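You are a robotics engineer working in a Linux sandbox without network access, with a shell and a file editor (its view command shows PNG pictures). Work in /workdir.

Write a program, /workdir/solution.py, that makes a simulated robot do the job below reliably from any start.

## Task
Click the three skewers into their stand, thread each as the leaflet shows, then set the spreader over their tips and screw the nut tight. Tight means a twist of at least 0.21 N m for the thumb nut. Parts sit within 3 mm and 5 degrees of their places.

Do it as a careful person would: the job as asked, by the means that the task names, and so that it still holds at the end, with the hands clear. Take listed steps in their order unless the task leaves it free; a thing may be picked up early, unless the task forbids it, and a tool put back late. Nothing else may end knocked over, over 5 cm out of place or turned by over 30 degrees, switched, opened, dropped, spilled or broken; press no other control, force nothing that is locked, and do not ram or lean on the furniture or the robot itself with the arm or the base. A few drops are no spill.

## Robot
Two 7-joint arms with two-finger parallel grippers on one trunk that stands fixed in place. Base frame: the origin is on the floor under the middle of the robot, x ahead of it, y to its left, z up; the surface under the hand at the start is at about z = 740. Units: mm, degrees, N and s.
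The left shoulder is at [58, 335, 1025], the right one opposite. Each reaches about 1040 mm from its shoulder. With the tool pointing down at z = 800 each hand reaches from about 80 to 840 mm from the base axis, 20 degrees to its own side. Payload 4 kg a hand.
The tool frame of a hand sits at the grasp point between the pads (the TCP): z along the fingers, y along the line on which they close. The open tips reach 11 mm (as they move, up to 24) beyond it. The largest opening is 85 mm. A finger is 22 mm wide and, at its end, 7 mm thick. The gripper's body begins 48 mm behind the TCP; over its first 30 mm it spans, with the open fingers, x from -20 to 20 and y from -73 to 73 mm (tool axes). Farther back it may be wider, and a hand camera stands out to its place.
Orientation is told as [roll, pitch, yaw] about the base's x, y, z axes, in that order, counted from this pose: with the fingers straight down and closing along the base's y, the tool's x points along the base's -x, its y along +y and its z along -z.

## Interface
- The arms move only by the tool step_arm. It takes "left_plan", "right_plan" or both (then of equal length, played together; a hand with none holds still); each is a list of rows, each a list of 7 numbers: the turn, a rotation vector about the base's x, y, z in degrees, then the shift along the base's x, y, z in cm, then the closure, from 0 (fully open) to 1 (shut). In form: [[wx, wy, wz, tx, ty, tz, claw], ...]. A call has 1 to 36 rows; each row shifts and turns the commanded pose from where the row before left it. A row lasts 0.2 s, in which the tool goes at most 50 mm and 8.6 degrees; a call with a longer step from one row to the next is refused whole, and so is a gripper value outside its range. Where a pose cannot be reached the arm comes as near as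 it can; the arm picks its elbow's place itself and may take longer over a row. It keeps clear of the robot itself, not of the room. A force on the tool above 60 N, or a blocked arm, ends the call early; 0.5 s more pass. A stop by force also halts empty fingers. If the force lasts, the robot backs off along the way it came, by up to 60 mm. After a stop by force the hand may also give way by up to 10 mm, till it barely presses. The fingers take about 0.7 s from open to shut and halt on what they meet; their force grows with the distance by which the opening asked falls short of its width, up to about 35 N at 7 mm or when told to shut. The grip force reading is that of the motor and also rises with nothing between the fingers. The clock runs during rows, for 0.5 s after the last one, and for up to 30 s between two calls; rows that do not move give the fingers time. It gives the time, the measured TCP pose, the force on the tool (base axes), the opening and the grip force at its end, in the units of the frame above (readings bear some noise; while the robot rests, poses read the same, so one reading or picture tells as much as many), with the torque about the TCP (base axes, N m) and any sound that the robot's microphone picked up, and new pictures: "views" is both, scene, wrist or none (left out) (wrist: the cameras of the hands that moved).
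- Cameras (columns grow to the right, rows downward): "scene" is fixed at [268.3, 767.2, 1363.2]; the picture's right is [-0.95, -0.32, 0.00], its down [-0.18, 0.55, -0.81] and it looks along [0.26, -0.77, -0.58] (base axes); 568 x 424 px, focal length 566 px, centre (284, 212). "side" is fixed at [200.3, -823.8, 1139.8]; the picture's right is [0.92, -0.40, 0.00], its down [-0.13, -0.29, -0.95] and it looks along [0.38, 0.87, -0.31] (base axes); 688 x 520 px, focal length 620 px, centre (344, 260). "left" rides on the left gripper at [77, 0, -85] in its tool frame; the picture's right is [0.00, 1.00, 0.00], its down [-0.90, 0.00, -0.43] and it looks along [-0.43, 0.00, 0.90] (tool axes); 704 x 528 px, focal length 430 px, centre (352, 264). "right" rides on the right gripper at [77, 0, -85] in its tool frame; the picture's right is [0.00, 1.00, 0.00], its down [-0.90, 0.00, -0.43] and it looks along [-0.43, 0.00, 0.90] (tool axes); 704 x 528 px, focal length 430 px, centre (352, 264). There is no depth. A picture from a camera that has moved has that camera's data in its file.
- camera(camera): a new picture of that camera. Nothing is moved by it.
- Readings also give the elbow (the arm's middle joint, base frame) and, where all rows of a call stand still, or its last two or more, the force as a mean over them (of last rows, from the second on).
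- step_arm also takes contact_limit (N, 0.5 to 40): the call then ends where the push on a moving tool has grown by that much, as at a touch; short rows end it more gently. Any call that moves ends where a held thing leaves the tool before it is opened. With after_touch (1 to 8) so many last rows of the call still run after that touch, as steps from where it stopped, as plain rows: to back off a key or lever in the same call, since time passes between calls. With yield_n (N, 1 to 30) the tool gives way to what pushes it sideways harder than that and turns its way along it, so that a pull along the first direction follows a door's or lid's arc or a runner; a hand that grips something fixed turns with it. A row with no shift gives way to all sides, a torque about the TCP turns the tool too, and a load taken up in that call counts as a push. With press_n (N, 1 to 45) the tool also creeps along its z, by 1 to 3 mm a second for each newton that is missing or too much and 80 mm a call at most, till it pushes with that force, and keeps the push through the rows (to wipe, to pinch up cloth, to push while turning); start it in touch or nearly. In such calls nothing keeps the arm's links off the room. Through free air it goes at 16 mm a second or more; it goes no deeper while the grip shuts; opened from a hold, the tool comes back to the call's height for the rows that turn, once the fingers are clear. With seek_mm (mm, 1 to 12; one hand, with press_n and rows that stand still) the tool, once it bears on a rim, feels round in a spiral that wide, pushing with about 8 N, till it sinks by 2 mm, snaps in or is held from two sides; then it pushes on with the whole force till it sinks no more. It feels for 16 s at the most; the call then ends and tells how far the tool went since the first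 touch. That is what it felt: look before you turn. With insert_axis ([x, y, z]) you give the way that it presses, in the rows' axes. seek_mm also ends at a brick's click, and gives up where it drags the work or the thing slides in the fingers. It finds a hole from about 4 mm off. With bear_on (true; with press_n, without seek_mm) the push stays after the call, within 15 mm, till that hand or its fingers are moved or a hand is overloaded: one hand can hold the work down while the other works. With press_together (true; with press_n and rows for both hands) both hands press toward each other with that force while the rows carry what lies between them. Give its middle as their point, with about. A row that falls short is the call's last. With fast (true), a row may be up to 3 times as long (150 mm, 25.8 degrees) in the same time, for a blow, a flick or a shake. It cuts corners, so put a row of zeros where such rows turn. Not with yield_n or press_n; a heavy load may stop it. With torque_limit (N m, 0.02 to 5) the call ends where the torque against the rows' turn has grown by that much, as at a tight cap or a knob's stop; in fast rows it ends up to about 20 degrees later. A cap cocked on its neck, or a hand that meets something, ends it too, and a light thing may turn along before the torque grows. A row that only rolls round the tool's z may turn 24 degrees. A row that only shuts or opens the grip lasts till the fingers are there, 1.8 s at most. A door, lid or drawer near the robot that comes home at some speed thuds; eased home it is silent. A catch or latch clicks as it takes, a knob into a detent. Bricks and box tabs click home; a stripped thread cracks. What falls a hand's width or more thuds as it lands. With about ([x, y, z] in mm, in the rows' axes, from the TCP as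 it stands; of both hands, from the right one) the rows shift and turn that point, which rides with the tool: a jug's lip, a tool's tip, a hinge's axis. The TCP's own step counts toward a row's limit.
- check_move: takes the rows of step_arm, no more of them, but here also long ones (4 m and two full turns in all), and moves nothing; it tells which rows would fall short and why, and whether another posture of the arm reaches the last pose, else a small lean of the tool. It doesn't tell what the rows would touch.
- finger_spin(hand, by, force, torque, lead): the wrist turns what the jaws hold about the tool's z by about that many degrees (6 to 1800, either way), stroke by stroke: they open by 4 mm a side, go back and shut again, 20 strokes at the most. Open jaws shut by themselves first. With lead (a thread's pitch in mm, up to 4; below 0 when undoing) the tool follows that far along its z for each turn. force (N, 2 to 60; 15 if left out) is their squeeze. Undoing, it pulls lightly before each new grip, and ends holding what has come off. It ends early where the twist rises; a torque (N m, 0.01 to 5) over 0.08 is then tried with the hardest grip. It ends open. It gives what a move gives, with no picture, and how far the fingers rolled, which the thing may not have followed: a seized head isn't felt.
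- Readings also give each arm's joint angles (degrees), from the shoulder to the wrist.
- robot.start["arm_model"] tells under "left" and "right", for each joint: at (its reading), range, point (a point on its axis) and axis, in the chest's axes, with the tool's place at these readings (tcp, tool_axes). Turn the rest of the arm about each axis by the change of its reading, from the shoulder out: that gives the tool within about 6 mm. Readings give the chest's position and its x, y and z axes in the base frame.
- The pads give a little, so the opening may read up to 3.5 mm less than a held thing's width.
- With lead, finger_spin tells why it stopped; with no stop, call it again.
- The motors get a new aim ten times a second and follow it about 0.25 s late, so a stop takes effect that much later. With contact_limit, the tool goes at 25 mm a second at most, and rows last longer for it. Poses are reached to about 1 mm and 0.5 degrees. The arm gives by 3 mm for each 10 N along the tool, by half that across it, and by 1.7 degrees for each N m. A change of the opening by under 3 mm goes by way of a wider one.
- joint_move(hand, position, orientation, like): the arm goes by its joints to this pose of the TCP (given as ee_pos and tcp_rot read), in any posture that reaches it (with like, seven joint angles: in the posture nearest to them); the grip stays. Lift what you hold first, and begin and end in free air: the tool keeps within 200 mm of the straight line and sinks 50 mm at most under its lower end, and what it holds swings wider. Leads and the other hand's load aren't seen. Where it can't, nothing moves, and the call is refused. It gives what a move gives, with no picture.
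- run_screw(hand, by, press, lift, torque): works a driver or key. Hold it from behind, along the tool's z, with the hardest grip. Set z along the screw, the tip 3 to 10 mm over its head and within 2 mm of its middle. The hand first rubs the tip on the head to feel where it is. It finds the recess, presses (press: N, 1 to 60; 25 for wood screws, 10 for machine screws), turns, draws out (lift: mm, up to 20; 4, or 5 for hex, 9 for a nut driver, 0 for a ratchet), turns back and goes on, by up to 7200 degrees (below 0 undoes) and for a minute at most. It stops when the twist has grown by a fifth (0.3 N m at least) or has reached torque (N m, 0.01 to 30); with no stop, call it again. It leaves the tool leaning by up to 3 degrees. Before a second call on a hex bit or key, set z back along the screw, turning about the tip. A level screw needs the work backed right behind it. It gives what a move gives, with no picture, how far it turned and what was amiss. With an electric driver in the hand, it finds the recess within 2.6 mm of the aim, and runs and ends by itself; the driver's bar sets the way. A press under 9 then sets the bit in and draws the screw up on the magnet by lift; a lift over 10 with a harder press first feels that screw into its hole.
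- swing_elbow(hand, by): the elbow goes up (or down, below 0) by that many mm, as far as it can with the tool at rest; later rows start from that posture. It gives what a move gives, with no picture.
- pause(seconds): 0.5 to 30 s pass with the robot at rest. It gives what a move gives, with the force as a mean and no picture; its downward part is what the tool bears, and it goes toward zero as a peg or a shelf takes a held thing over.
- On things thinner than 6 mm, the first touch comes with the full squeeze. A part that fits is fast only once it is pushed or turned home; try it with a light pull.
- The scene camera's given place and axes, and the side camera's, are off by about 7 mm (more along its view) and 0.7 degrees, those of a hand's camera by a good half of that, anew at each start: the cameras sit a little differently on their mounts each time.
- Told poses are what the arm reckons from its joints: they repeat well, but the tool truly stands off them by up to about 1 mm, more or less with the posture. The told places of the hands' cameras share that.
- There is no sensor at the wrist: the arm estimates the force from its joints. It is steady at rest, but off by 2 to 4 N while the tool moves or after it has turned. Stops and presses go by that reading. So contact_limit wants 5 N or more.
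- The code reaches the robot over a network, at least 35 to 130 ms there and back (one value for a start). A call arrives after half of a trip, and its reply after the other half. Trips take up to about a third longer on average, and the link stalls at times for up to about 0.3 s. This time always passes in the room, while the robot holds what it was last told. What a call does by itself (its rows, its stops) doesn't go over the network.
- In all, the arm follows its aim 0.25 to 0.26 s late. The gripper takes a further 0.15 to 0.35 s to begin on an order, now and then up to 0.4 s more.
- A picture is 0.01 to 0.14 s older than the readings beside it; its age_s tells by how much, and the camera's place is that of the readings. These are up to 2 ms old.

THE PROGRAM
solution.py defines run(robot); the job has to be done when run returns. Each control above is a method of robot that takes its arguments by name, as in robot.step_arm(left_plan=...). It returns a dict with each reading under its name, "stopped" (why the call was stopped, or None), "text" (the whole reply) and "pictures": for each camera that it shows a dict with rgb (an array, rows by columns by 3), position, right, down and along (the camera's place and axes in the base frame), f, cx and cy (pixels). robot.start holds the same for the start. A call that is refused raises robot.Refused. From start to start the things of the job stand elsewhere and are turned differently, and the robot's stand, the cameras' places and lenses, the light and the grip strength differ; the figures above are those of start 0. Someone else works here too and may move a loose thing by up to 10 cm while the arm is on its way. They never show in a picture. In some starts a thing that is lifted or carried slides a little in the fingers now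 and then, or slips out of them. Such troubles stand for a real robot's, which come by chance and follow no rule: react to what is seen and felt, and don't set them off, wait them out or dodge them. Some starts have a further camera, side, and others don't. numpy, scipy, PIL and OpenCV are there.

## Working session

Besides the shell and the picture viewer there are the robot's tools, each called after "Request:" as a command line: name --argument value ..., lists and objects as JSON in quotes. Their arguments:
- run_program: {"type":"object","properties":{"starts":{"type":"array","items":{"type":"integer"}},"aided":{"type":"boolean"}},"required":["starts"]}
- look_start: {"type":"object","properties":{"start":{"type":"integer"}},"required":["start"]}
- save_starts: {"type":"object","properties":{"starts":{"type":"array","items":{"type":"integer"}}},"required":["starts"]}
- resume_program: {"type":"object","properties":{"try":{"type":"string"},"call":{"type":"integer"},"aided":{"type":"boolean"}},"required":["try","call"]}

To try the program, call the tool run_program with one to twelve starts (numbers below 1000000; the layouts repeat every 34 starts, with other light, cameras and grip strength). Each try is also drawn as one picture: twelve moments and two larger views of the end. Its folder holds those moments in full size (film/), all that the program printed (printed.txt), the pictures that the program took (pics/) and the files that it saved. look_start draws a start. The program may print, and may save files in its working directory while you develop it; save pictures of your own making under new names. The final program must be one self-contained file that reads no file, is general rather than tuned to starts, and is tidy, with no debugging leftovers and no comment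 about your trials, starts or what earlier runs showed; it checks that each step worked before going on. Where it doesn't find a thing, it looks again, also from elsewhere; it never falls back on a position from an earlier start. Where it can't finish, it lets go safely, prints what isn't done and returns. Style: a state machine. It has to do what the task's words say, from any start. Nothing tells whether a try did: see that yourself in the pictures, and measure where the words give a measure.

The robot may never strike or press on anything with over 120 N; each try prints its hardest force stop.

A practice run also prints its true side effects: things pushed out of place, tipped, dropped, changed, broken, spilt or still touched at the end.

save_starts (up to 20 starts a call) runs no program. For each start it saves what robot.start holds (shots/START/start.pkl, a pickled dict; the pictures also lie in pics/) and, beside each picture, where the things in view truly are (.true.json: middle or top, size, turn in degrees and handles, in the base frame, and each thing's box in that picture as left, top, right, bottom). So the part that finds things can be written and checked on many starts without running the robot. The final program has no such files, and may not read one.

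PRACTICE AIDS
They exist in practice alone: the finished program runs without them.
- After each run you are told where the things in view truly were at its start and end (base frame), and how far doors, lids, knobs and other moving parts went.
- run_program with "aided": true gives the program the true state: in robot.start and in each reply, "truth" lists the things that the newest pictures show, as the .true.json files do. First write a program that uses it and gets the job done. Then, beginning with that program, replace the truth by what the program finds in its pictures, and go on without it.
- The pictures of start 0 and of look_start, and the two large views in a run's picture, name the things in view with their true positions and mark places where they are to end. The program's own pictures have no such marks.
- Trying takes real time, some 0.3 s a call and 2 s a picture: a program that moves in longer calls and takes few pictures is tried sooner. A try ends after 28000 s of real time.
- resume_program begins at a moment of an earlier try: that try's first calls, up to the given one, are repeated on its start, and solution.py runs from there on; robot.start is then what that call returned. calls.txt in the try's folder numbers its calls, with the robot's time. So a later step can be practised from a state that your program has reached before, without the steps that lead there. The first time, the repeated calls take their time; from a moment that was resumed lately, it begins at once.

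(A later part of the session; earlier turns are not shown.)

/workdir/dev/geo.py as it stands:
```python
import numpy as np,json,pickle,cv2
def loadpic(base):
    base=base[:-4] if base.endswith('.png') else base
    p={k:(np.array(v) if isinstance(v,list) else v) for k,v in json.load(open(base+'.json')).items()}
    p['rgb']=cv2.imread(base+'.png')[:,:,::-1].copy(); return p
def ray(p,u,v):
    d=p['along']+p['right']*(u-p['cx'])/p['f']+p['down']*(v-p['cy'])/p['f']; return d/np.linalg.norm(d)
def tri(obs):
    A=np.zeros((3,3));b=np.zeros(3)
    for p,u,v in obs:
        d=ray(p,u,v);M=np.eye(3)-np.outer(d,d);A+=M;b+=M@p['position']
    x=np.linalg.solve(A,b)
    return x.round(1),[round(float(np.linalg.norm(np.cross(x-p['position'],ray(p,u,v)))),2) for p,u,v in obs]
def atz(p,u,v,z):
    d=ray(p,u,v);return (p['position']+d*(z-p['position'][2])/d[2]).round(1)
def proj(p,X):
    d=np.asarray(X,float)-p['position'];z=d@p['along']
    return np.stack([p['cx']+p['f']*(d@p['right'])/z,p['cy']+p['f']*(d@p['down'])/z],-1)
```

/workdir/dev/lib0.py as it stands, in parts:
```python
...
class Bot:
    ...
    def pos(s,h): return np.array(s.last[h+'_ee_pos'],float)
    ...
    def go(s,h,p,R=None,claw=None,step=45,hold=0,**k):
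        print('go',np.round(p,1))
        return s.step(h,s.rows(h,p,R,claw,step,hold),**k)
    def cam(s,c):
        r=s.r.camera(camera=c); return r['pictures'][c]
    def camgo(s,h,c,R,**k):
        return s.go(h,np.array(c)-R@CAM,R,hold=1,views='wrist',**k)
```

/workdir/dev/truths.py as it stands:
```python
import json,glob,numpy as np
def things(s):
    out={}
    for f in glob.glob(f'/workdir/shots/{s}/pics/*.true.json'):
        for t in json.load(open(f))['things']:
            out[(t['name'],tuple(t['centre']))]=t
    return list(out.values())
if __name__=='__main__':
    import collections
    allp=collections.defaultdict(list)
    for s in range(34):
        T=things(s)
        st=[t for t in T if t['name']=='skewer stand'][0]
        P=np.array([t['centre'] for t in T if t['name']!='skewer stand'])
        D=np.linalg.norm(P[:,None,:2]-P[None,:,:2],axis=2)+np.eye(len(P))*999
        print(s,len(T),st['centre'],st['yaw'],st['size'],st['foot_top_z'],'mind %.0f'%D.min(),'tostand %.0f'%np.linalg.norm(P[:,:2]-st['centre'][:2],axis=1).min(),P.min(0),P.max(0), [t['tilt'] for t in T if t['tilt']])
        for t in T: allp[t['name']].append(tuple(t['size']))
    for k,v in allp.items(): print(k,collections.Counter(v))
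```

```bash
cd /workdir; ls -R runs/003_start0 | head -80; cut -c1-400 runs/003_start0/printed.txt | head -40; cat runs/003_start0/calls.txt | cut -c1-300
```

```text
runs/003_start0:
calls.txt
film
film.png
pics
printed.txt
solution.py

runs/003_start0/film:
00_0s.png
01_6s.png
02_6s.png
03_12s.png
04_12s.png
05_17s.png
06_17s.png
07_23s.png
08_23s.png
09_28s.png
10_28s.png
11_30s.png

runs/003_start0/pics:
000_left.json
000_left.png
000_right.json
000_right.png
000_scene.json
000_scene.png
000_side.json
000_side.png
002_right.json
002_right.png
003_right.json
003_right.png
005_right.json
005_right.png
006_right.json
006_right.png
007_right.json
007_right.png
008_right.json
008_right.png
010_right.json
010_right.png
011_right.json
011_right.png
014_right.json
014_right.png
018_left.json
018_left.png
020_left.json
020_left.png
022_left.json
022_left.png
023_left.json
023_left.png
go [ 400  400 1050]
t 1.6 left [399.9, 400.6, 1050.3] [-0.3, -0.1, 0.0] F [-1.6, -0.5, -0.1] T [-0.06, -0.38, -0.09] op 85.2 0.0 stop None {}
go [ 723.2   50.  1010. ]
t 4.2 right [722.4, 50.1, 1009.7] [-0.1, -21.9, -0.1] F [-0.6, 1.3, -0.8] T [-0.26, -0.18, -0.1] op 85.2 0.0 stop None {}
time: 4.2
left_ee_pos: [400.0, 399.7, 1050.3]
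left_tcp_rot: [0.0, 0.0, 0.1]
left_contact_force: [0.1, -0.7, -0.5]
left_ft_torque: [-0.03, 0.13, -0.21]
left_opening: 85.2
left_gripper_force: 0.0
left_joint angles: [-71.0, 23.7, -82.7, 97.8, 23.9, 79.9, 164.5]
left_elbow: [103.0, 487.9, 1413.0]
right_ee_pos: [722.4, 50.1, 1009.7]
right_tcp_rot: [-0.1, -21.9, -0.1]
right_contact_force: [-0.6, 1.3, -0.8]
right_ft_torque: [-0.26, -0.18, -0.1]
right_opening: 85.2
right_gripper_force: 0.0
right_joint angles: [28.5, 60.7, -38.2, 22.6, 48.1, 84.7, 138.1]
right_elbow: [384.1, -161.9, 1233.9]
right joints allow a turn about the tool's z of: [320.0, -40.0]
chest position: [0.1, 0.1, 1024.8]
chest axes: [[1.0, 0.0001, 0.0], [-0.0001, 1.0, 0.0], [0.0, 0.0, 1.0]]
dict_keys(['stopped', 'text', 'time', 'left_ee_pos', 'left_tcp_rot', 'left_contact_force', 'left_ft_torque', 'left_opening', 'left_gripper_force', 'left_joint angles', 'left_elbow', 'right_ee_pos', 'right_tcp_rot', 'right_contact_force', 'right_ft_torque', 'right_opening', 'right_gripper_force', 'right_joint angles', 'right_elbow', "right joints allow a turn about the tool's z of", 'chest position
[{'name': 'skewer stand', 'centre': [581.0, 50.0, 817.0], 'size': [170.0, 170.0, 155.0], 'yaw': -90.0, 'tilt': 0, 'foot_top_z': [740.0, 895.0]}, {'name': 'sausage round', 'centre': [362.0, 175.0, 750.0], 'size': [34.0, 34.0, 21.0], 'yaw': 7.0, 'tilt': 0, 'foot_top_z': [740.0, 761.0]}, {'name': 'sausage round', 'centre': [429.0, -69.0, 750.0], 'size': [34.0, 34.0, 21.0], 'yaw': -59.0, 'tilt': 0, 'f
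go [ 838.2  155.  1010. ]
t 5.5 right [736.4, 62.5, 1009.6] [0.3, -22.1, -0.1] F [-0.2, 0.8, -1.6] T [-0.2, -0.03, -0.06] op 85.2 0.0 stop None {}
go [786.4 155.  957.8]
t 6.3 right [736.2, 64.4, 1008.0] [0.3, -22.2, -0.1] F [-0.8, 0.5, -0.4] T [-0.17, -0.16, -0.04] op 85.2 0.1 stop None {}
go [ 838.2  -55.  1010. ]
t 7.9 right [759.9, 32.7, 1007.8] [0.5, -22.7, -0.1] F [0.6, -0.3, -1.2] T [-0.07, -0.03, 0.03] op 85.2 0.2 stop None {}
go [786.4 -55.  957.8]
t 9.1 right [781.8, -45.2, 963.0] [0.2, -16.2, 0.2] F [0.2, 0.5, 0.7] T [-0.18, 0.02, -0.04] op 85.2 0.0 stop None {}
go [577.  50. 965.]
t 11.5 right [576.5, 50.2, 964.1] [-0.2, 0.1, -0.1] F [0.5, -0.8, 0.1] T [0.07, 0.04, 0.0] op 85.2 0.1 stop None {}
go [603.9  50.  940.4]
t 13.3 right [588.7, 49.0, 953.9] [0.1, 10.4, 0.2] F [-1.1, 0.9, 0.6] T [-0.03, -0.15, 0.1] op 85.2 0.1 stop None {}
go [687.  50. 935.]
t 14.1 right [590.4, 49.4, 952.8] [-0.2, 10.0, 0.1] F [-0.6, -0.1, 0.9] T [0.01, -0.17, 0.02] op 85.2 0.1 stop None {}
1 1.6 s step_arm
2 4.2 s step_arm
3 5.5 s step_arm
4 6.3 s step_arm
5 7.9 s step_arm
6 9.1 s step_arm
7 11.5 s step_arm
8 13.3 s step_arm
9 14.1 s step_arm
10 16.5 s step_arm
11 18.1 s step_arm
12 20.1 s step_arm
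13 22.6 s step_arm
14 24.2 s step_arm
15 25.9 s step_arm
16 28.4 s step_arm
17 29.8 s step_arm
18 29.9 s camera
```

View /workdir/runs/003_start0/film.png

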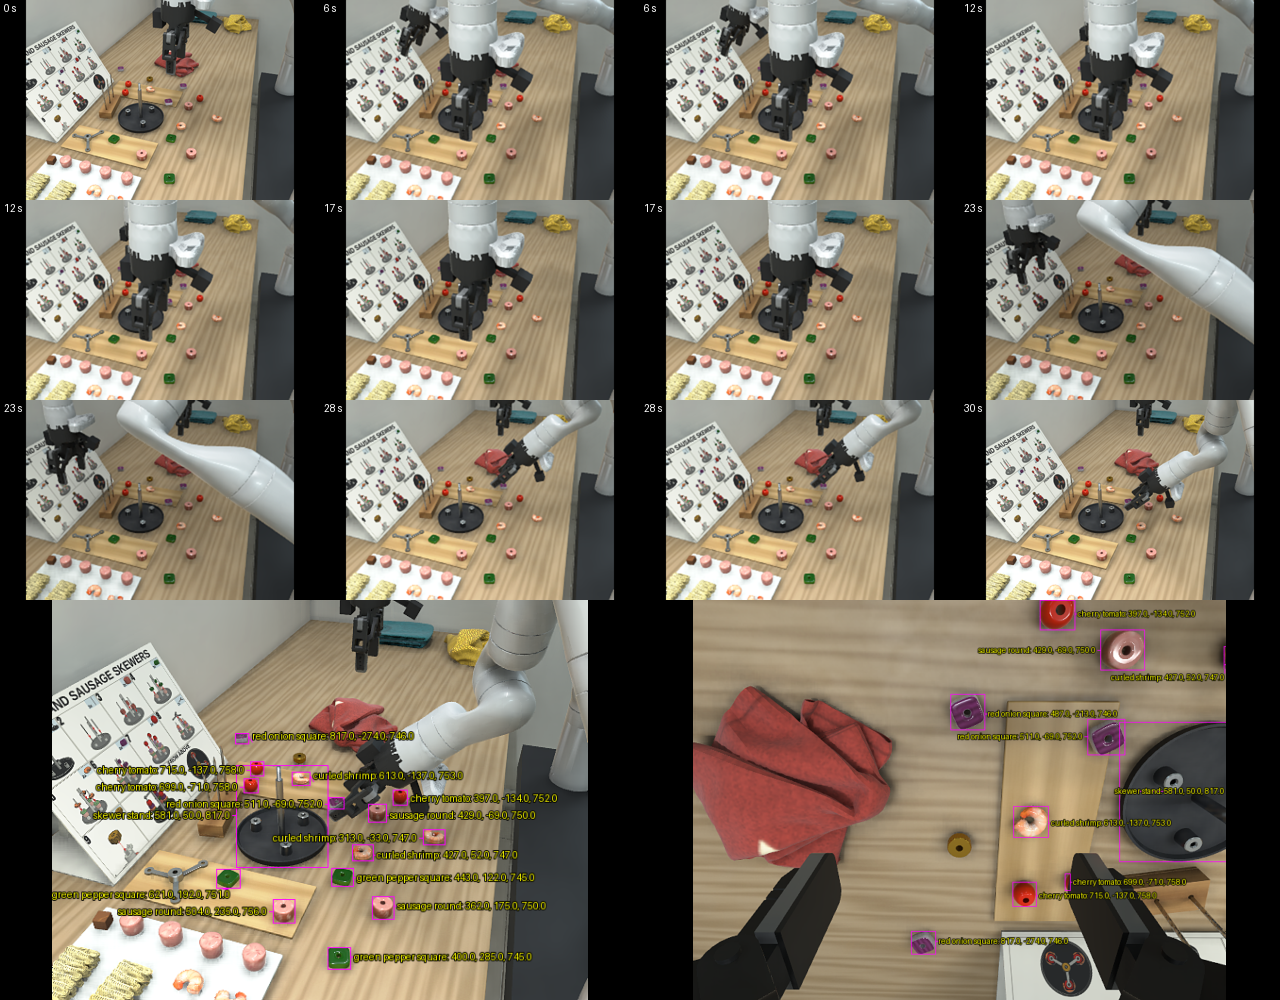

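```bash
cd /workdir; cat > dev/mont.py <<'E'
import sys,cv2,numpy as np
# usage: mont.py out cols scale rot files...
out,cols,sc,rot=sys.argv[1],int(sys.argv[2]),float(sys.argv[3]),int(sys.argv[4])
ims=[]
for f in sys.argv[5:]:
    im=cv2.imread(f)
    if rot: im=im[::-1,::-1].copy()
    im=cv2.resize(im,(int(704*sc),int(528*sc)),interpolation=cv2.INTER_CUBIC if sc>=1 else cv2.INTER_AREA)
    cv2.putText(im,f.split('/')[-1][:-4],(3,14),0,0.5,(0,255,255),1); ims.append(im)
while len(ims)%cols: ims.append(ims[0]*0)
cv2.imwrite('/workdir/view/'+out+'.png',np.vstack([np.hstack(ims[i:i+cols]) for i in range(0,len(ims),cols)]))
E
cd runs/003_start0/pics; python3 /workdir/dev/mont.py a 1 2 1 002_right.png;  python3 /workdir/dev/mont.py b 2 1 1 007_right.png 008_right.png 010_right.png 014_right.png 018_left.png 022_left.png
```

```text
(no output)
```

View /workdir/view/a.png

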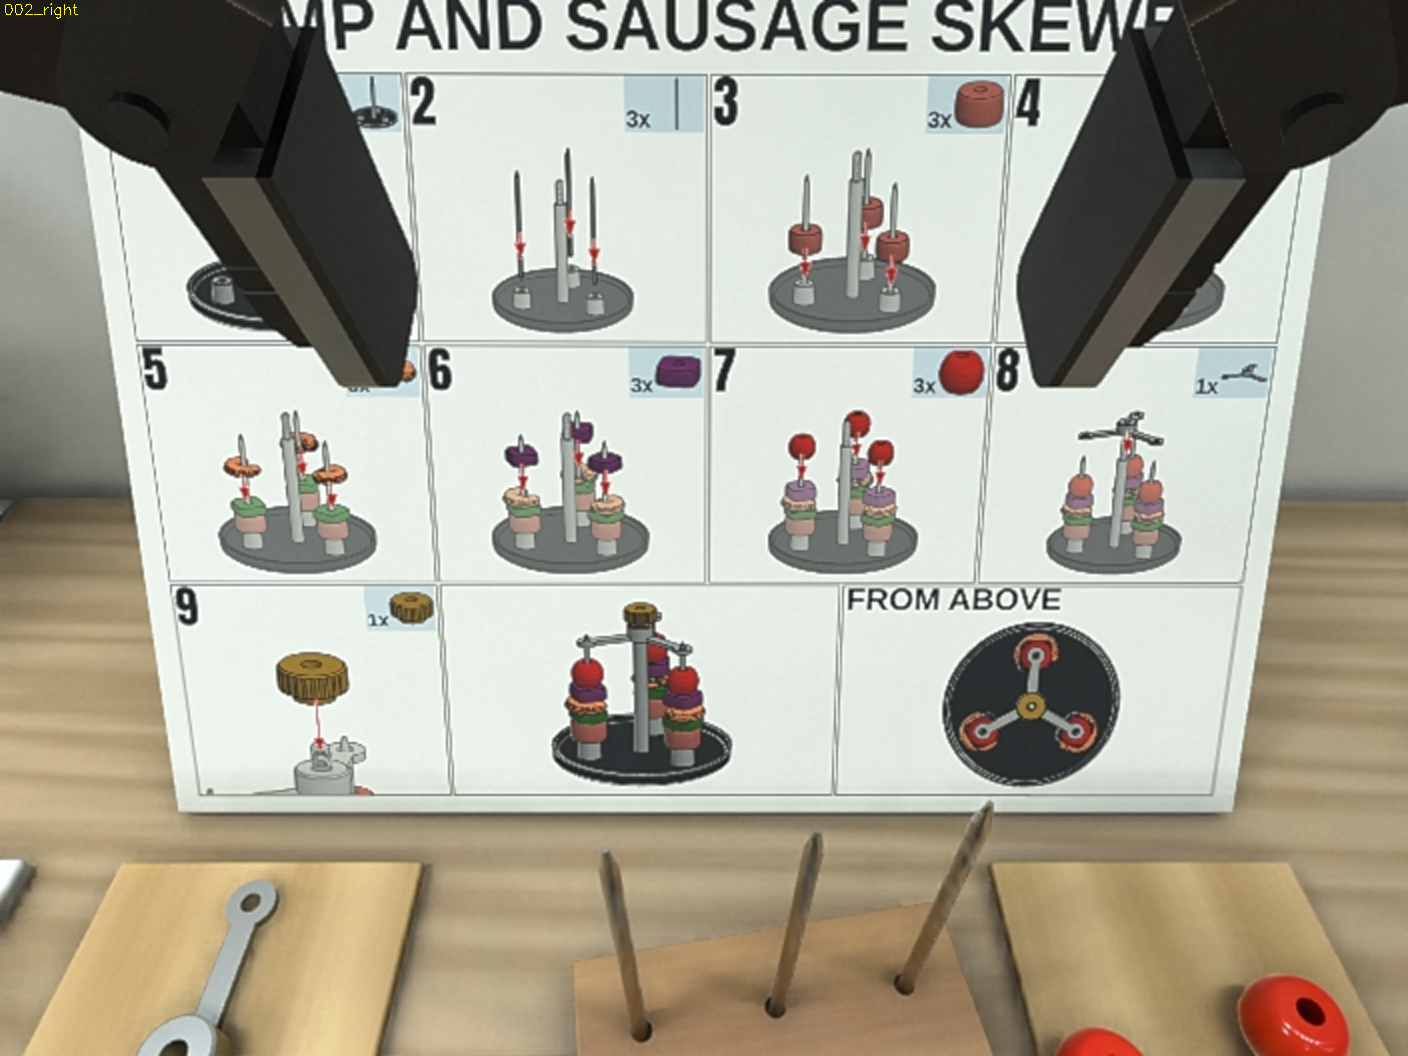

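View /workdir/view/b.png

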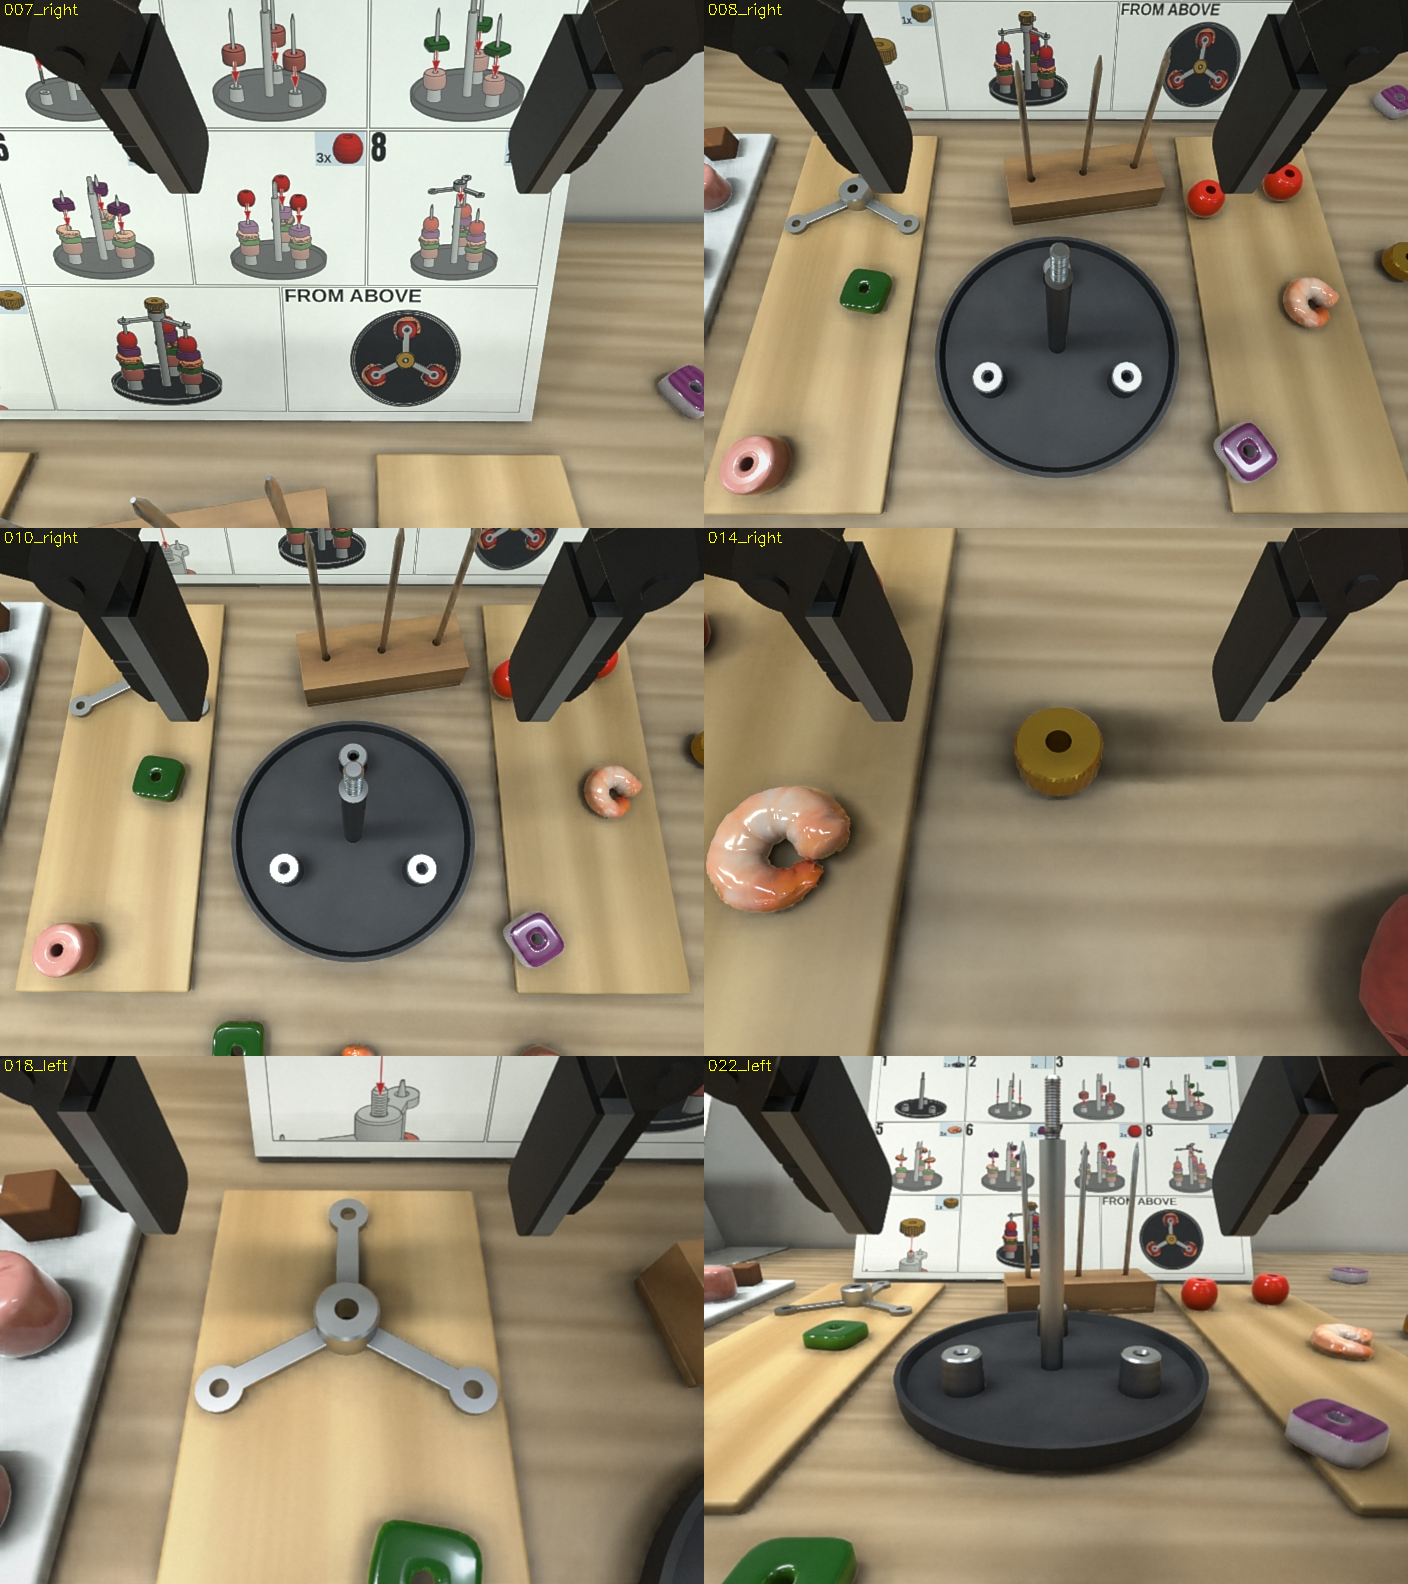

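```bash
cd /workdir/dev; cat >> lib0.py <<'E'
def ht(h,t): return Rot.from_euler('yz',[-t,h],degrees=True).as_matrix()@np.diag([1.,-1,-1])
def roll_over(b):
    n=22; P={}
    for h,sg in(('left',1),('right',-1)):
        d=np.array([430,sg*330,1030])-b.pos(h)
        P[h+'_plan']=[[0,0,sg*180/n,*map(float,d/n/10),0]]*n
    b.last=b.r.step_arm(**P); print(b.last['text'])
E
cat > e2.py <<'E'
def run(robot):
    b=Bot(robot); t0=time.time()
    roll_over(b)
    r=robot.check_move(right_plan=[[0,0,0,10,0,0,0],[0,0,0,40,0,0,0],[0,0,0,-40,0,0,0],[0,0,170,0,0,0,0],[0,0,100,0,0,0,0]]); print(r)
    r=robot.check_move(right_plan=[[0,0,0,10,0,0,0]]); print(r)
    for h,sg in(('left',1),('right',-1)):
        for c,hd,t in [((560,sg*150,1180),0,25),((450,50,1080),0,42),((580,50+sg*100,1080),-sg*60,42),((660,50+sg*60,1060),-sg*90,42),((560,50+sg*30,1050),0,30),((680,20,1060),-sg*20,40),((600,50+sg*160,1020),-sg*50,62),((430,50,960),0,62)]:
            if c[2]<1000: b.go(h,[430,50+sg*160,950],ht(0,50))
            b.camgo(h,c,ht(hd,t)); print(b.last[h+'_joint angles'])
        if sg>0:
            b.go(h,[430,215,950],ht(0,42))
            b.go(h,[711,215,800],ht(0,42),views='wrist',hold=1)
            b.go(h,[650,245,800],ht(-30,55),views='wrist',hold=1)
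        else:
            b.go(h,[430,-222,950],ht(0,42))
            b.go(h,[646,-222,790],ht(0,42),views='wrist',hold=1)
            b.go(h,[560,-222,810],ht(0,60),views='wrist',hold=1)
            b.go(h,[715,-137,800],ht(0,42),views='wrist',hold=1)
            b.go(h,[730,-110,860],ht(0,62),views='wrist',hold=1)
        b.go(h,[550,sg*330,1030],ht(0,42))
    # the hand seen by the other
    b.go('right',[450,-60,1000],ht(0,90))
    b.camgo('left',[370,280,1000],ht(-90,110))
    b.go('right',[450,-60,1000],Rot.from_euler('x',90,degrees=True).as_matrix()@ht(0,90))
    for c in (0,0.45,0.62,1):
        b.go('right',[450,-60,1000],claw=c,hold=4,views='wrist'); b.cam('left')
    print(time.time()-t0)
E
cat lib0.py e2.py > ../solution.py
```

```text
(no output)
```

Request:
run_program --starts '[0]'

```text
start 0: the program ran to its end; ended at 92 s after 42 calls; force stops 0; side effects: none; picture: runs/004_start0/film.png
truly, at the start (base frame, mm): skewer stand middle [581.0, 50.0, 817.0], turned -90.0 degrees; sausage round middle [362.0, 175.0, 750.0], turned 7.0 degrees; sausage round middle [429.0, -69.0, 750.0], turned -59.0 degrees; sausage round middle [504.0, 235.0, 756.0], turned -27.0 degrees; green pepper square middle [443.0, 122.0, 745.0], turned -179.0 degrees; green pepper square middle [621.0, 192.0, 751.0], turned 79.0 degrees; green pepper square middle [400.0, 285.0, 745.0], turned 18.0 degrees; curled shrimp middle [313.0, -33.0, 747.0], turned -19.0 degrees; curled shrimp middle [613.0, -137.0, 753.0], turned -61.0 degrees; curled shrimp middle [427.0, 52.0, 747.0], turned 80.0 degrees; red onion square middle [817.0, -274.0, 746.0], turned 115.0 degrees; red onion square middle [487.0, -213.0, 746.0], turned 22.0 degrees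; red onion square middle [511.0, -69.0, 752.0], turned 30.0 degrees; cherry tomato middle [715.0, -137.0, 758.0], turned 69.0 degrees; cherry tomato middle [397.0, -134.0, 752.0], turned 64.0 degrees; cherry tomato middle [699.0, -71.0, 758.0], turned -81.0 degrees
truly, at the end (base frame, mm): skewer stand middle [581.0, 50.0, 817.0], turned -90.0 degrees; sausage round middle [362.0, 175.0, 750.0], turned 7.0 degrees; sausage round middle [429.0, -69.0, 750.0], turned -59.0 degrees; sausage round middle [504.0, 235.0, 756.0], turned -27.0 degrees; green pepper square middle [443.0, 122.0, 745.0], turned -179.0 degrees; green pepper square middle [621.0, 192.0, 751.0], turned 79.0 degrees; green pepper square middle [400.0, 285.0, 745.0], turned 18.0 degrees; curled shrimp middle [313.0, -33.0, 747.0], turned -19.0 degrees; curled shrimp middle [613.0, -137.0, 753.0], turned -61.0 degrees; curled shrimp middle [427.0, 52.0, 747.0], turned 80.0 degrees; red onion square middle [817.0, -274.0, 746.0], turned 115.0 degrees; red onion square middle [487.0, -213.0, 746.0], turned 22.0 degrees; red onion square middle [511.0, -69.0, 752.0], turned 30.0 degrees; cherry tomato middle [715.0, -137.0, 758.0], turned 69.0 degrees; cherry tomato middle [397.0, -134.0, 752.0], turned 64.0 degrees; cherry tomato middle [699.0, -71.0, 758.0], turned -81.0 degrees
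1.6] T [-0.44, -1.03, -0.43] op 85.2 0.0 stop None {}
[31.9, 37.2, -2.1, 87.3, 32.0, 19.1, -40.2]
go [625.  -80.2 912.1]
t 48.7 right [624.9, -80.2, 912.5] [-0.1, 62.1, -129.9] F [-3.6, 3.5, 0.7] T [-0.1, -0.96, -0.51] op 85.2 0.1 stop None {}
[0.2, 40.4, -7.6, 117.0, 56.2, -43.6, -18.0]
go [ 430 -110  950]
t 51.3 right [429.9, -110.8, 949.9] [-0.4, 49.8, 179.6] F [-3.2, 3.3, 0.5] T [-0.01, -1.1, -0.26] op 85.2 0.1 stop None {}
go [468.9  50.  852.1]
t 54.9 right [469.2, 50.5, 851.6] [0.3, 62.2, -179.9] F [-4.0, 1.6, -0.2] T [0.02, -1.24, -0.05] op 85.2 0.1 stop None {}
[93.0, 53.7, 33.0, 115.7, -85.1, -33.6, 13.4]
go [ 430 -222  950]
t 57.3 right [430.0, -221.3, 950.8] [0.0, 41.9, -179.7] F [-3.8, 2.7, 1.1] T [-0.26, -1.08, -0.05] op 85.2 0.0 stop None {}
go [ 646 -222  790]
t 60.0 right [646.8, -222.0, 789.5] [0.0, 42.2, 179.9] F [-4.9, 4.3, 0.1] T [-0.39, -1.39, -0.2] op 85.2 0.1 stop None {}
go [ 560 -222  810]
t 61.6 right [559.6, -222.2, 810.7] [-0.3, 59.8, 179.8] F [-4.0, 3.0, -0.2] T [0.0, -1.1, -0.11] op 85.2 0.1 stop None {}
go [ 715 -137  800]
t 63.6 right [715.0, -136.3, 799.7] [0.1, 42.0, 180.0] F [-4.0, 2.4, 1.1] T [-0.21, -1.19, -0.05] op 85.2 0.0 stop None {}
go [ 730 -110  860]
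t 65.0 right [729.3, -110.4, 860.2] [0.3, 61.8, -179.8] F [-3.6, 3.2, 2.3] T [-0.18, -0.9, -0.29] op 85.2 0.1 stop None {}
go [ 550 -330 1030]
t 68.0 right [551.5, -330.4, 1029.3] [-0.1, 42.4, 179.9] F [-4.8, 3.6, 1.1] T [-0.41, -1.28, -0.18] op 85.2 0.0 stop None {}
go [ 450  -60 1000]
t 79.3 right [450.1, -59.9, 1000.2] [-4.8, 89.8, 175.3] F [-3.3, 4.2, 0.1] T [0.35, -0.9, -0.39] op 85.2 0.0 stop None {}
go [370.  173.8 956.7]
t 83.2 left [369.6, 173.7, 956.6] [179.9, 70.0, -90.1] F [-0.7, -3.7, -1.3] T [-0.81, -0.21, 0.09] op 85.2 0.0 stop None {}
go [ 450  -60 1000]
t 83.9 right [450.1, -60.3, 1000.1] [-1.6, 89.8, 178.5] F [-4.6, 3.6, 1.4] T [0.2, -0.66, -0.2] op 85.2 0.2 stop None {}
go [ 450  -60 1000]
t 85.5 right [450.0, -60.2, 1000.1] [-2.4, 89.8, 177.6] F [-4.6, 3.5, 1.8] T [0.2, -0.61, -0.19] op 85.2 0.0 stop None {}
go [ 450  -60 1000]
t 87.8 right [450.0, -60.2, 1000.1] [-3.1, 89.8, 177.0] F [-4.3, 3.2, 1.3] T [0.2, -0.64, -0.16] op 47.2 0.1 stop None {}
go [ 450  -60 1000]
t 90.1 right [449.7, -59.3, 1000.1] [-3.2, 89.8, 176.8] F [-3.5, 3.5, 0.9] T [0.28, -0.78, -0.21] op 32.4 0.2 stop None {}
go [ 450  -60 1000]
t 92.2 right [450.0, -60.1, 1000.3] [-3.1, 89.8, 177.0] F [-2.1, 3.2, 1.1] T [0.27, -0.73, -0.2] op 0.0 26.9 stop None {}
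143.55574774742126
```

```bash
cd /workdir; d=$(ls -d runs/* | tail -1); echo $d; ls $d/pics/*.png | xargs -n1 basename | tr '\n' ' '; grep -v '^go' $d/printed.txt | sed 's/ F \[.*op / op /' | cut -c1-900 | head -90
```

```text
runs/004_start0
000_left.png 000_right.png 000_scene.png 000_side.png 005_left.png 006_left.png 007_left.png 009_left.png 010_left.png 011_left.png 013_left.png 016_left.png 018_left.png 019_left.png 022_right.png 023_right.png 025_right.png 026_right.png 027_right.png 029_right.png 030_right.png 033_right.png 036_right.png 037_right.png 038_right.png 040_right.png 044_left.png 046_right.png 048_left.png 049_right.png 050_left.png 051_right.png 052_left.png 053_right.png 055_left.png time: 5.0
left_ee_pos: [430.9, 329.2, 1030.7]
left_tcp_rot: [0.1, -0.2, -180.0]
left_contact_force: [0.2, -7.2, -4.9]
left_ft_torque: [0.97, -0.34, -0.39]
left_opening: 85.2
left_gripper_force: 0.0
left_joint angles: [-20.4, 11.6, -24.6, 97.6, 5.0, 72.0, -5.4]
left_elbow: [134.9, 363.8, 1437.1]
right_ee_pos: [430.0, -331.5, 1029.4]
right_tcp_rot: [-0.2, -0.3, 179.9]
right_contact_force: [-4.7, 1.7, -0.5]
right_ft_torque: [-0.47, -1.23, 0.25]
right_opening: 85.2
right_gripper_force: 0.0
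right_joint angles: [-14.2, 10.9, -16.4, 98.1, 3.0, 71.7, -3.0]
right_elbow: [134.0, -354.8, 1437.9]
left joints allow a turn about the tool's z of: [240.0, -170.0]
right joints allow a turn about the tool's z of: [180.0, -240.0]
chest position: [0.1, 0.1, 1024.8]
chest axes: [[1.0, 0.0, 0.0], [0.0, 1.0, 0.0], [0.0, 0.0, 1.0]]
{'stopped': None, 'text': 'right hand would fall short: row 2, 3, 5 (row 2: joint 4 at its end (1 is at the shoulder); short by 205.0 mm and 0.0 degrees; another posture of the arm reaches the last pose)', 'right hand would fall short': 'row 2, 3, 5 (row 2: joint 4 at its end (1 is at the shoulder); short by 205.0 mm and 0.0 degrees; another posture of the arm reaches the last pose)', 'pictures': {}}
{'stopped': None, 'text': 'every row is in reach', 'every row is in reach': '', 'pictures': {}}
t 7.1 left [525.5, 149.5, 1070.6] [0.0, 24.9, -179.9] op None {}
[2.9, 13.2, -31.5, 94.4, 24.5, 55.0, -43.3]
t 9.2 left [449.8, 50.5, 965.0] [-0.3, 42.3, 179.8] op None {}
[61.3, 16.9, 5.4, 120.9, 66.8, 35.9, -110.6]
t 12.4 left [580.1, 151.0, 965.0] [0.5, 42.0, 120.4] op None {}
[-28.7, 32.4, -41.7, 104.8, 150.8, -28.0, -100.3]
t 14.0 left [660.3, 110.2, 945.2] [-0.1, 42.0, 89.7] op None {}
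[-10.9, 51.3, -26.5, 65.1, 156.2, -64.3, -85.3]
t 17.3 left [535.7, 80.6, 937.7] [-0.1, 30.2, 180.0] op None {}
[82.7, 37.9, 69.4, 108.7, 136.9, -32.6, -175.0]
t 18.9 left [675.9, 21.2, 945.2] [0.1, 39.6, 160.1] op None {}
[54.7, 39.6, 42.0, 92.5, 123.7, -23.3, -142.8]
t 22.5 left [625.5, 180.1, 912.4] [0.3, 62.3, 130.3] op None {}
[-49.9, 67.5, -70.2, 115.4, 155.8, 7.4, -83.4]
t 24.5 left [506.4, 198.5, 936.5] [2.0, 54.1, 162.4] op None {}
t 25.2 left [507.0, 193.3, 934.5] [1.9, 54.1, 162.9] op None {}
[-37.1, 56.9, -86.7, 144.8, 131.6, 68.4, -111.4]
t 26.5 left [429.6, 215.0, 950.6] [-0.2, 42.3, 179.8] op None {}
t 28.9 left [710.8, 215.3, 799.1] [0.1, 41.7, -179.5] op None {}
t 30.5 left [649.9, 244.6, 800.5] [-0.1, 55.0, 149.8] op None {}
t 33.2 left [550.1, 329.8, 1030.1] [0.1, 42.1, -179.9] op None {}
t 35.1 right [526.3, -149.8, 1070.8] [0.1, 25.3, -179.9] op None {}
[10.3, 12.0, -22.0, 94.9, 21.5, 53.7, -40.7]
t 37.2 right [449.1, 50.3, 964.9] [-0.2, 42.1, 179.8] op None {}
[66.3, 26.1, 2.8, 105.4, 57.8, 43.8, -106.0]
t 40.2 right [579.4, -51.6, 966.0] [0.4, 41.8, -119.9] op None {}
[-29.2, 52.3, -77.2, 102.5, 58.8, 30.7, -6.3]
t 41.9 right [659.7, -9.4, 944.3] [-0.5, 42.0, -90.0] op None {}
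[-14.0, 81.5, -101.1, 60.9, 59.5, 72.5, 43.0]
t 45.0 right [536.3, 20.3, 938.8] [0.1, 30.1, -180.0] op None {}
[52.8, 31.0, 8.2, 93.9, 29.1, 37.6, -67.1]
t 46.8 right [675.4, 18.3, 944.7] [0.4, 39.9, -159.9] op None {}
[31.9, 37.2, -2.1, 87.3, 32.0, 19.1, -40.2]
t 48.7 right [624.9, -80.2, 912.5] [-0.1, 62.1, -129.9] op None {}
[0.2, 40.4, -7.6, 117.0, 56.2, -43.6, -18.0]
t 51.3 right [429.9, -110.8, 949.9] [-0.4, 49.8, 179.6] op None {}
t 54.9 right [469.2, 50.5, 851.6] [0.3, 62.2, -179.9] op None {}
[93.0, 53.7, 33.0, 115.7, -85.1, -33.6, 13.4]
t 57.3 right [430.0, -221.3, 950.8] [0.0, 41.9, -179.7] op None {}
t 60.0 right [646.8, -222.0, 789.5] [0.0, 42.2, 179.9] op None {}
t 61.6 right [559.6, -222.2, 810.7] [-0.3, 59.8, 179.8] op None {}
t 63.6 right [715.0, -136.3, 799.7] [0.1, 42.0, 180.0] op None {}
t 65.0 right [729.3, -110.4, 860.2] [0.3, 61.8, -179.8] op None {}
t 68.0 right [551.5, -330.4, 1029.3] [-0.1, 42.4, 179.9] op None {}
t 79.3 right [450.1, -59.9, 1000.2] [-4.8, 89.8, 175.3] op None {}
t 83.2 left [369.6, 173.7, 956.6] [179.9, 70.0, -90.1] op None {}
t 83.9 right [450.1, -60.3, 1000.1] [-1.6, 89.8, 178.5] op None {}
t 85.5 right [450.0, -60.2, 1000.1] [-2.4, 89.8, 177.6] op None {}
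t 87.8 right [450.0, -60.2, 1000.1] [-3.1, 89.8, 177.0] op None {}
t 90.1 right [449.7, -59.3, 1000.1] [-3.2, 89.8, 176.8] op None {}
t 92.2 right [450.0, -60.1, 1000.3] [-3.1, 89.8, 177.0] op None {}
143.55574774742126
```

```bash
cd /workdir/runs/004_start0/pics; python3 /workdir/dev/mont.py a 2 1 0 022_right.png 027_right.png 029_right.png 033_right.png 038_right.png 040_right.png;  python3 /workdir/dev/mont.py b 2 1 0 044_left.png 055_left.png 018_left.png 053_right.png
```

```text
(no output)
```

View /workdir/view/a.png

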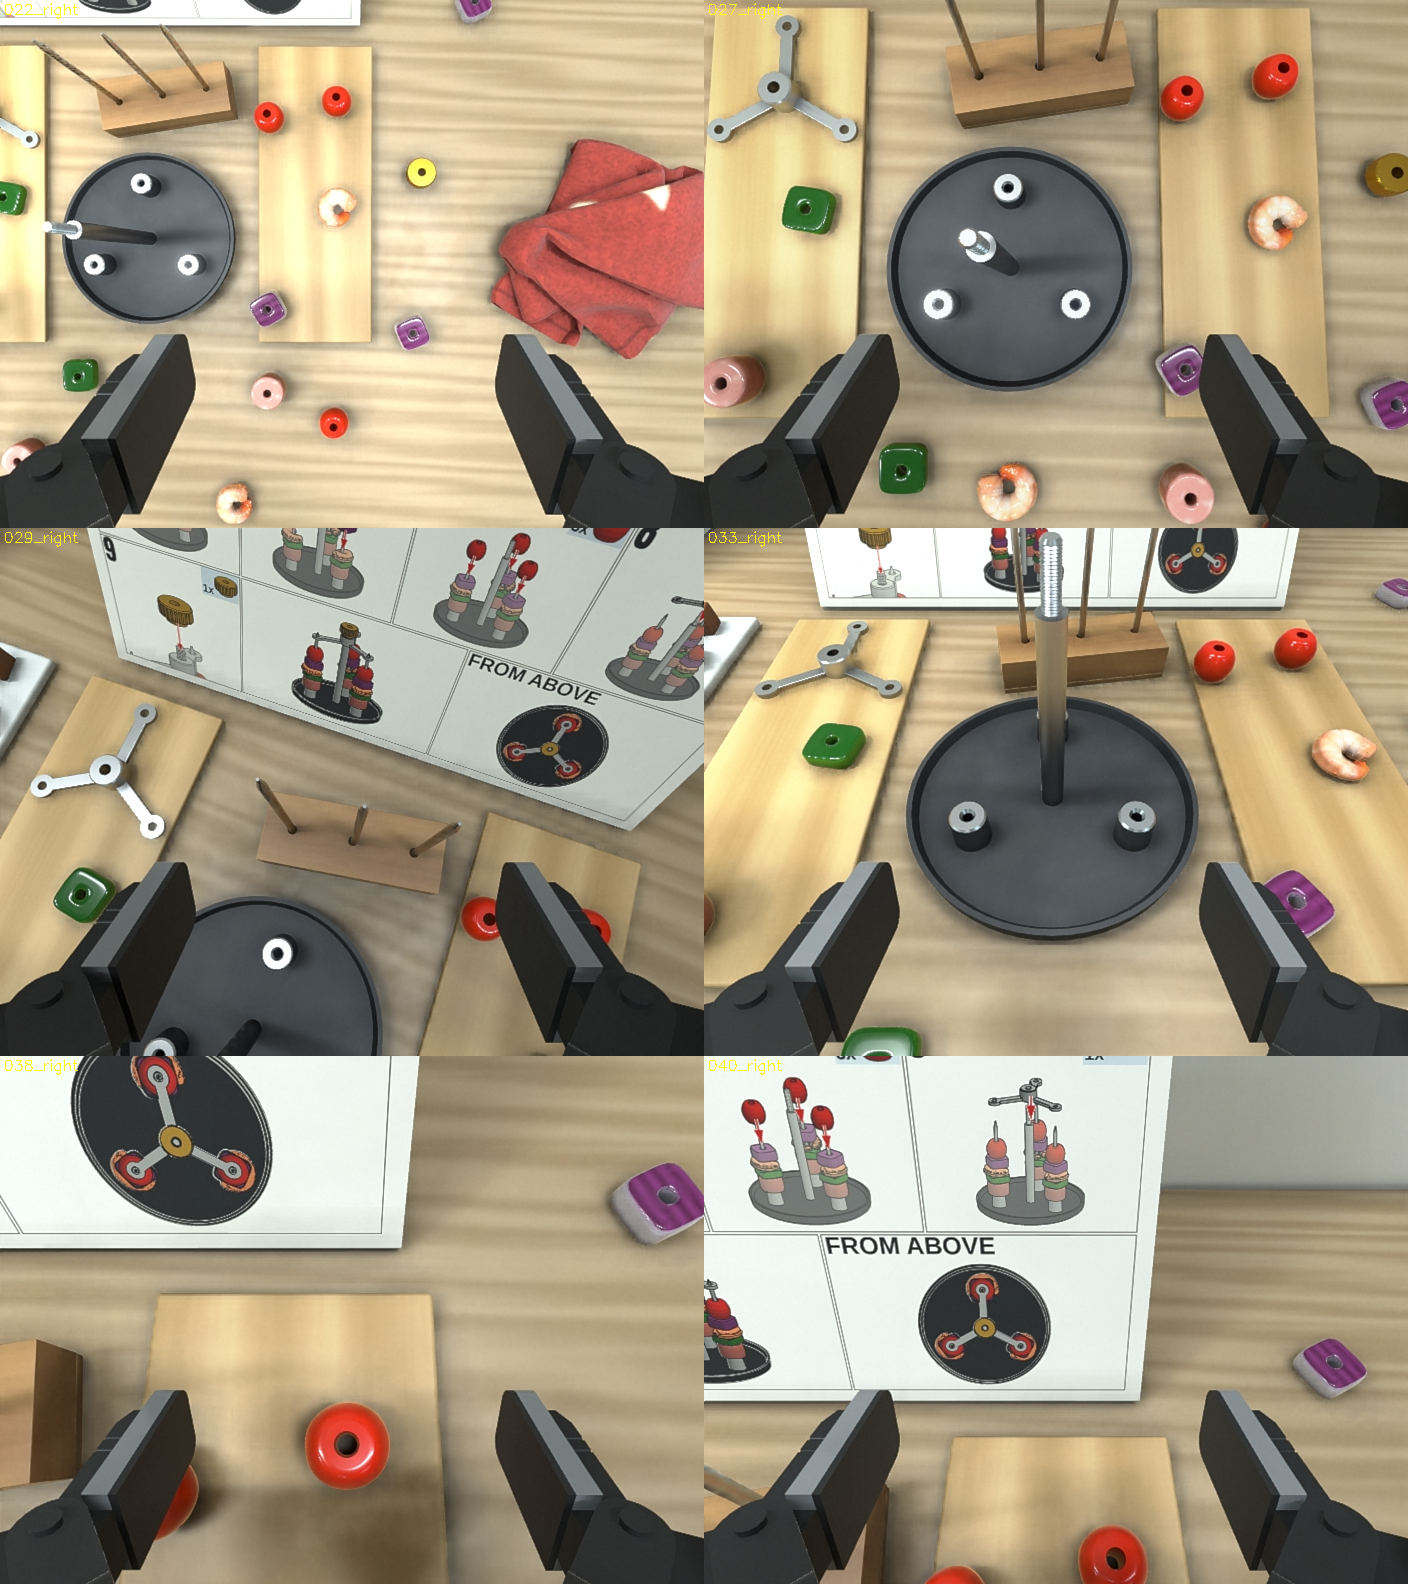

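View /workdir/view/b.png

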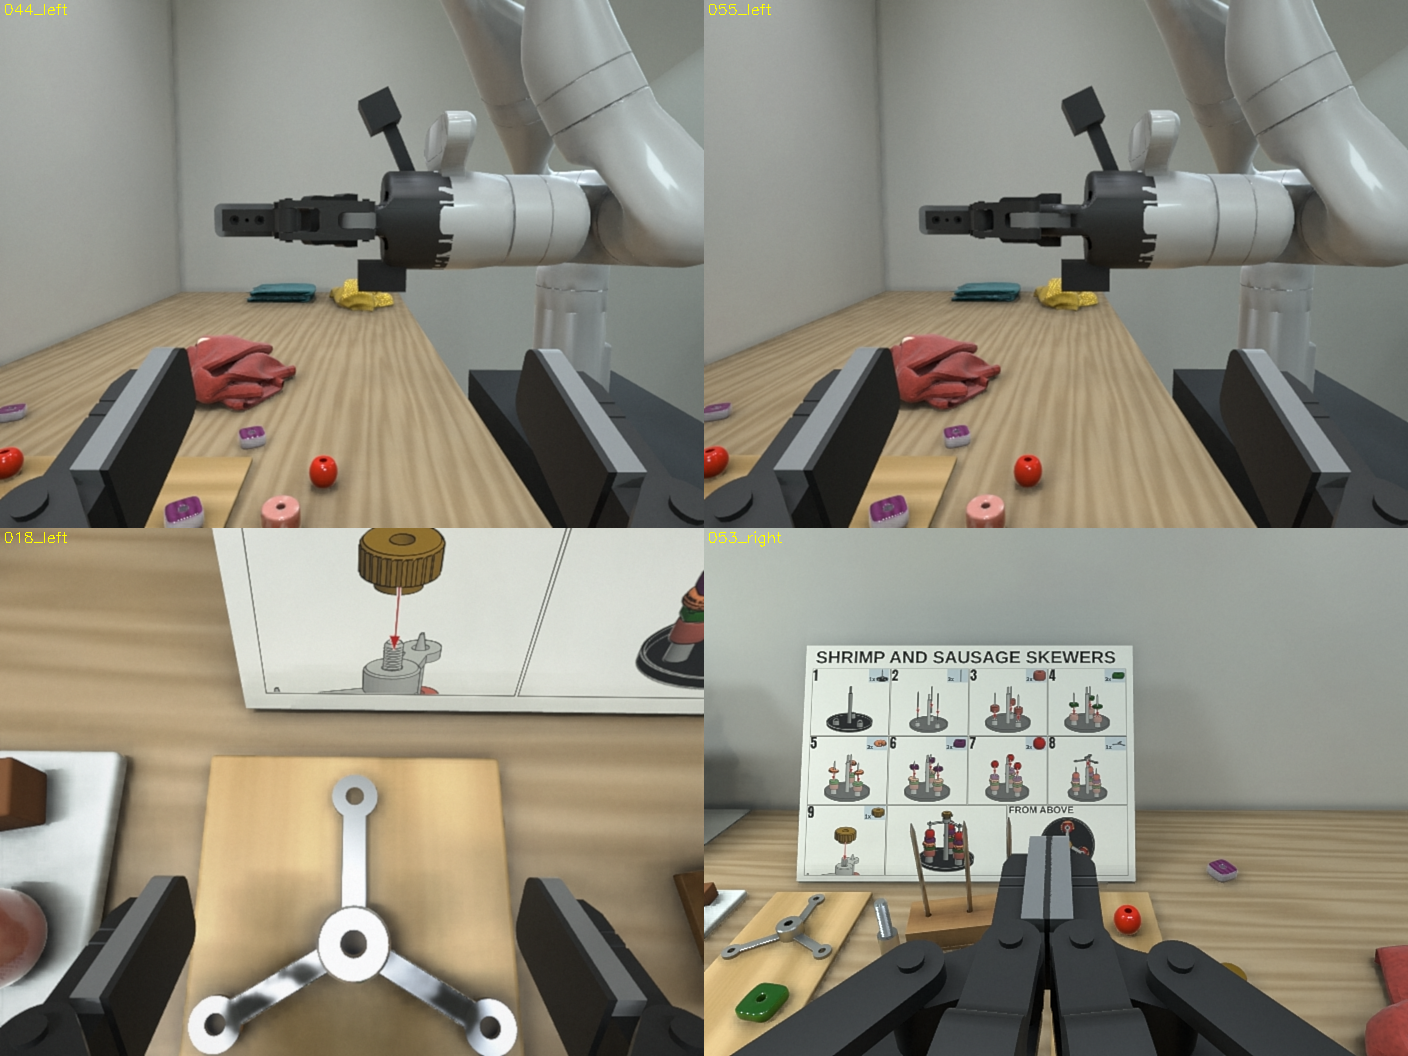

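```bash
cd /workdir/dev; cat > leaf.py <<'E'
from geo import *
P='../runs/004_start0/pics/'
def rect(p,y0,y1,s0,s1,k):
    ys=np.arange(y0,y1,-1/k); ss=np.arange(s1,s0,-1/k)
    Y,S=np.meshgrid(ys,ss)
    X=np.stack([801+S*0.5,Y,742+S*0.866],-1)
    uv=proj(p,X).astype(np.float32)
    return cv2.remap(p['rgb'][:,:,::-1],uv[...,0],uv[...,1],cv2.INTER_CUBIC)
a=rect(loadpic(P+'038_right'),-35,-135,0,100,6)
b=rect(loadpic(P+'040_right'),-35,-135,0,100,6)
c=rect(loadpic('../runs/003_start0/pics/007_right'),125,25,0,100,6)
cv2.imwrite('../view/a.png',np.hstack([a,b,c]))
# same leaflet everywhere?
ref=rect(loadpic(P+'053_right'),265,-165,0,300,1.2)
ref=rect(loadpic(P+'046_right'),265,-165,0,300,1.2)
sift=cv2.SIFT_create()
out=[]
from truths import things
for s in range(34):
    best=None
    st=[t for t in things(s) if t['name']=='skewer stand'][0]['centre']
    off=np.array([round((st[0]-581)/50)*50 if st[0]>560 else 0,round((st[1]-50)/50)*50,0])
    for c in('scene','side'):
        p=loadpic(f'../shots/{s}/pics/000_{c}');p['position']=p['position']-off
        im=rect(p,265,-165,0,300,1.2)
        g=lambda x:cv2.GaussianBlur(cv2.cvtColor(x,cv2.COLOR_BGR2GRAY),(0,0),2)
        sc=cv2.matchTemplate(g(im),g(ref)[30:-30,30:-30],cv2.TM_CCOEFF_NORMED).max()
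        if best is None or sc>best[0]: best=(sc,im)
    im=cv2.resize(best[1],None,fx=.58,fy=.58,interpolation=cv2.INTER_AREA);cv2.putText(im,str(s),(3,200),0,0.6,(0,0,255),2);out.append(im)
out+=[out[0]*0]*2
cv2.imwrite('../view/b.png',np.vstack([np.hstack(out[i:i+6]) for i in range(0,36,6)]))
E
python3 leaf.py
```

```text
(no output)
```

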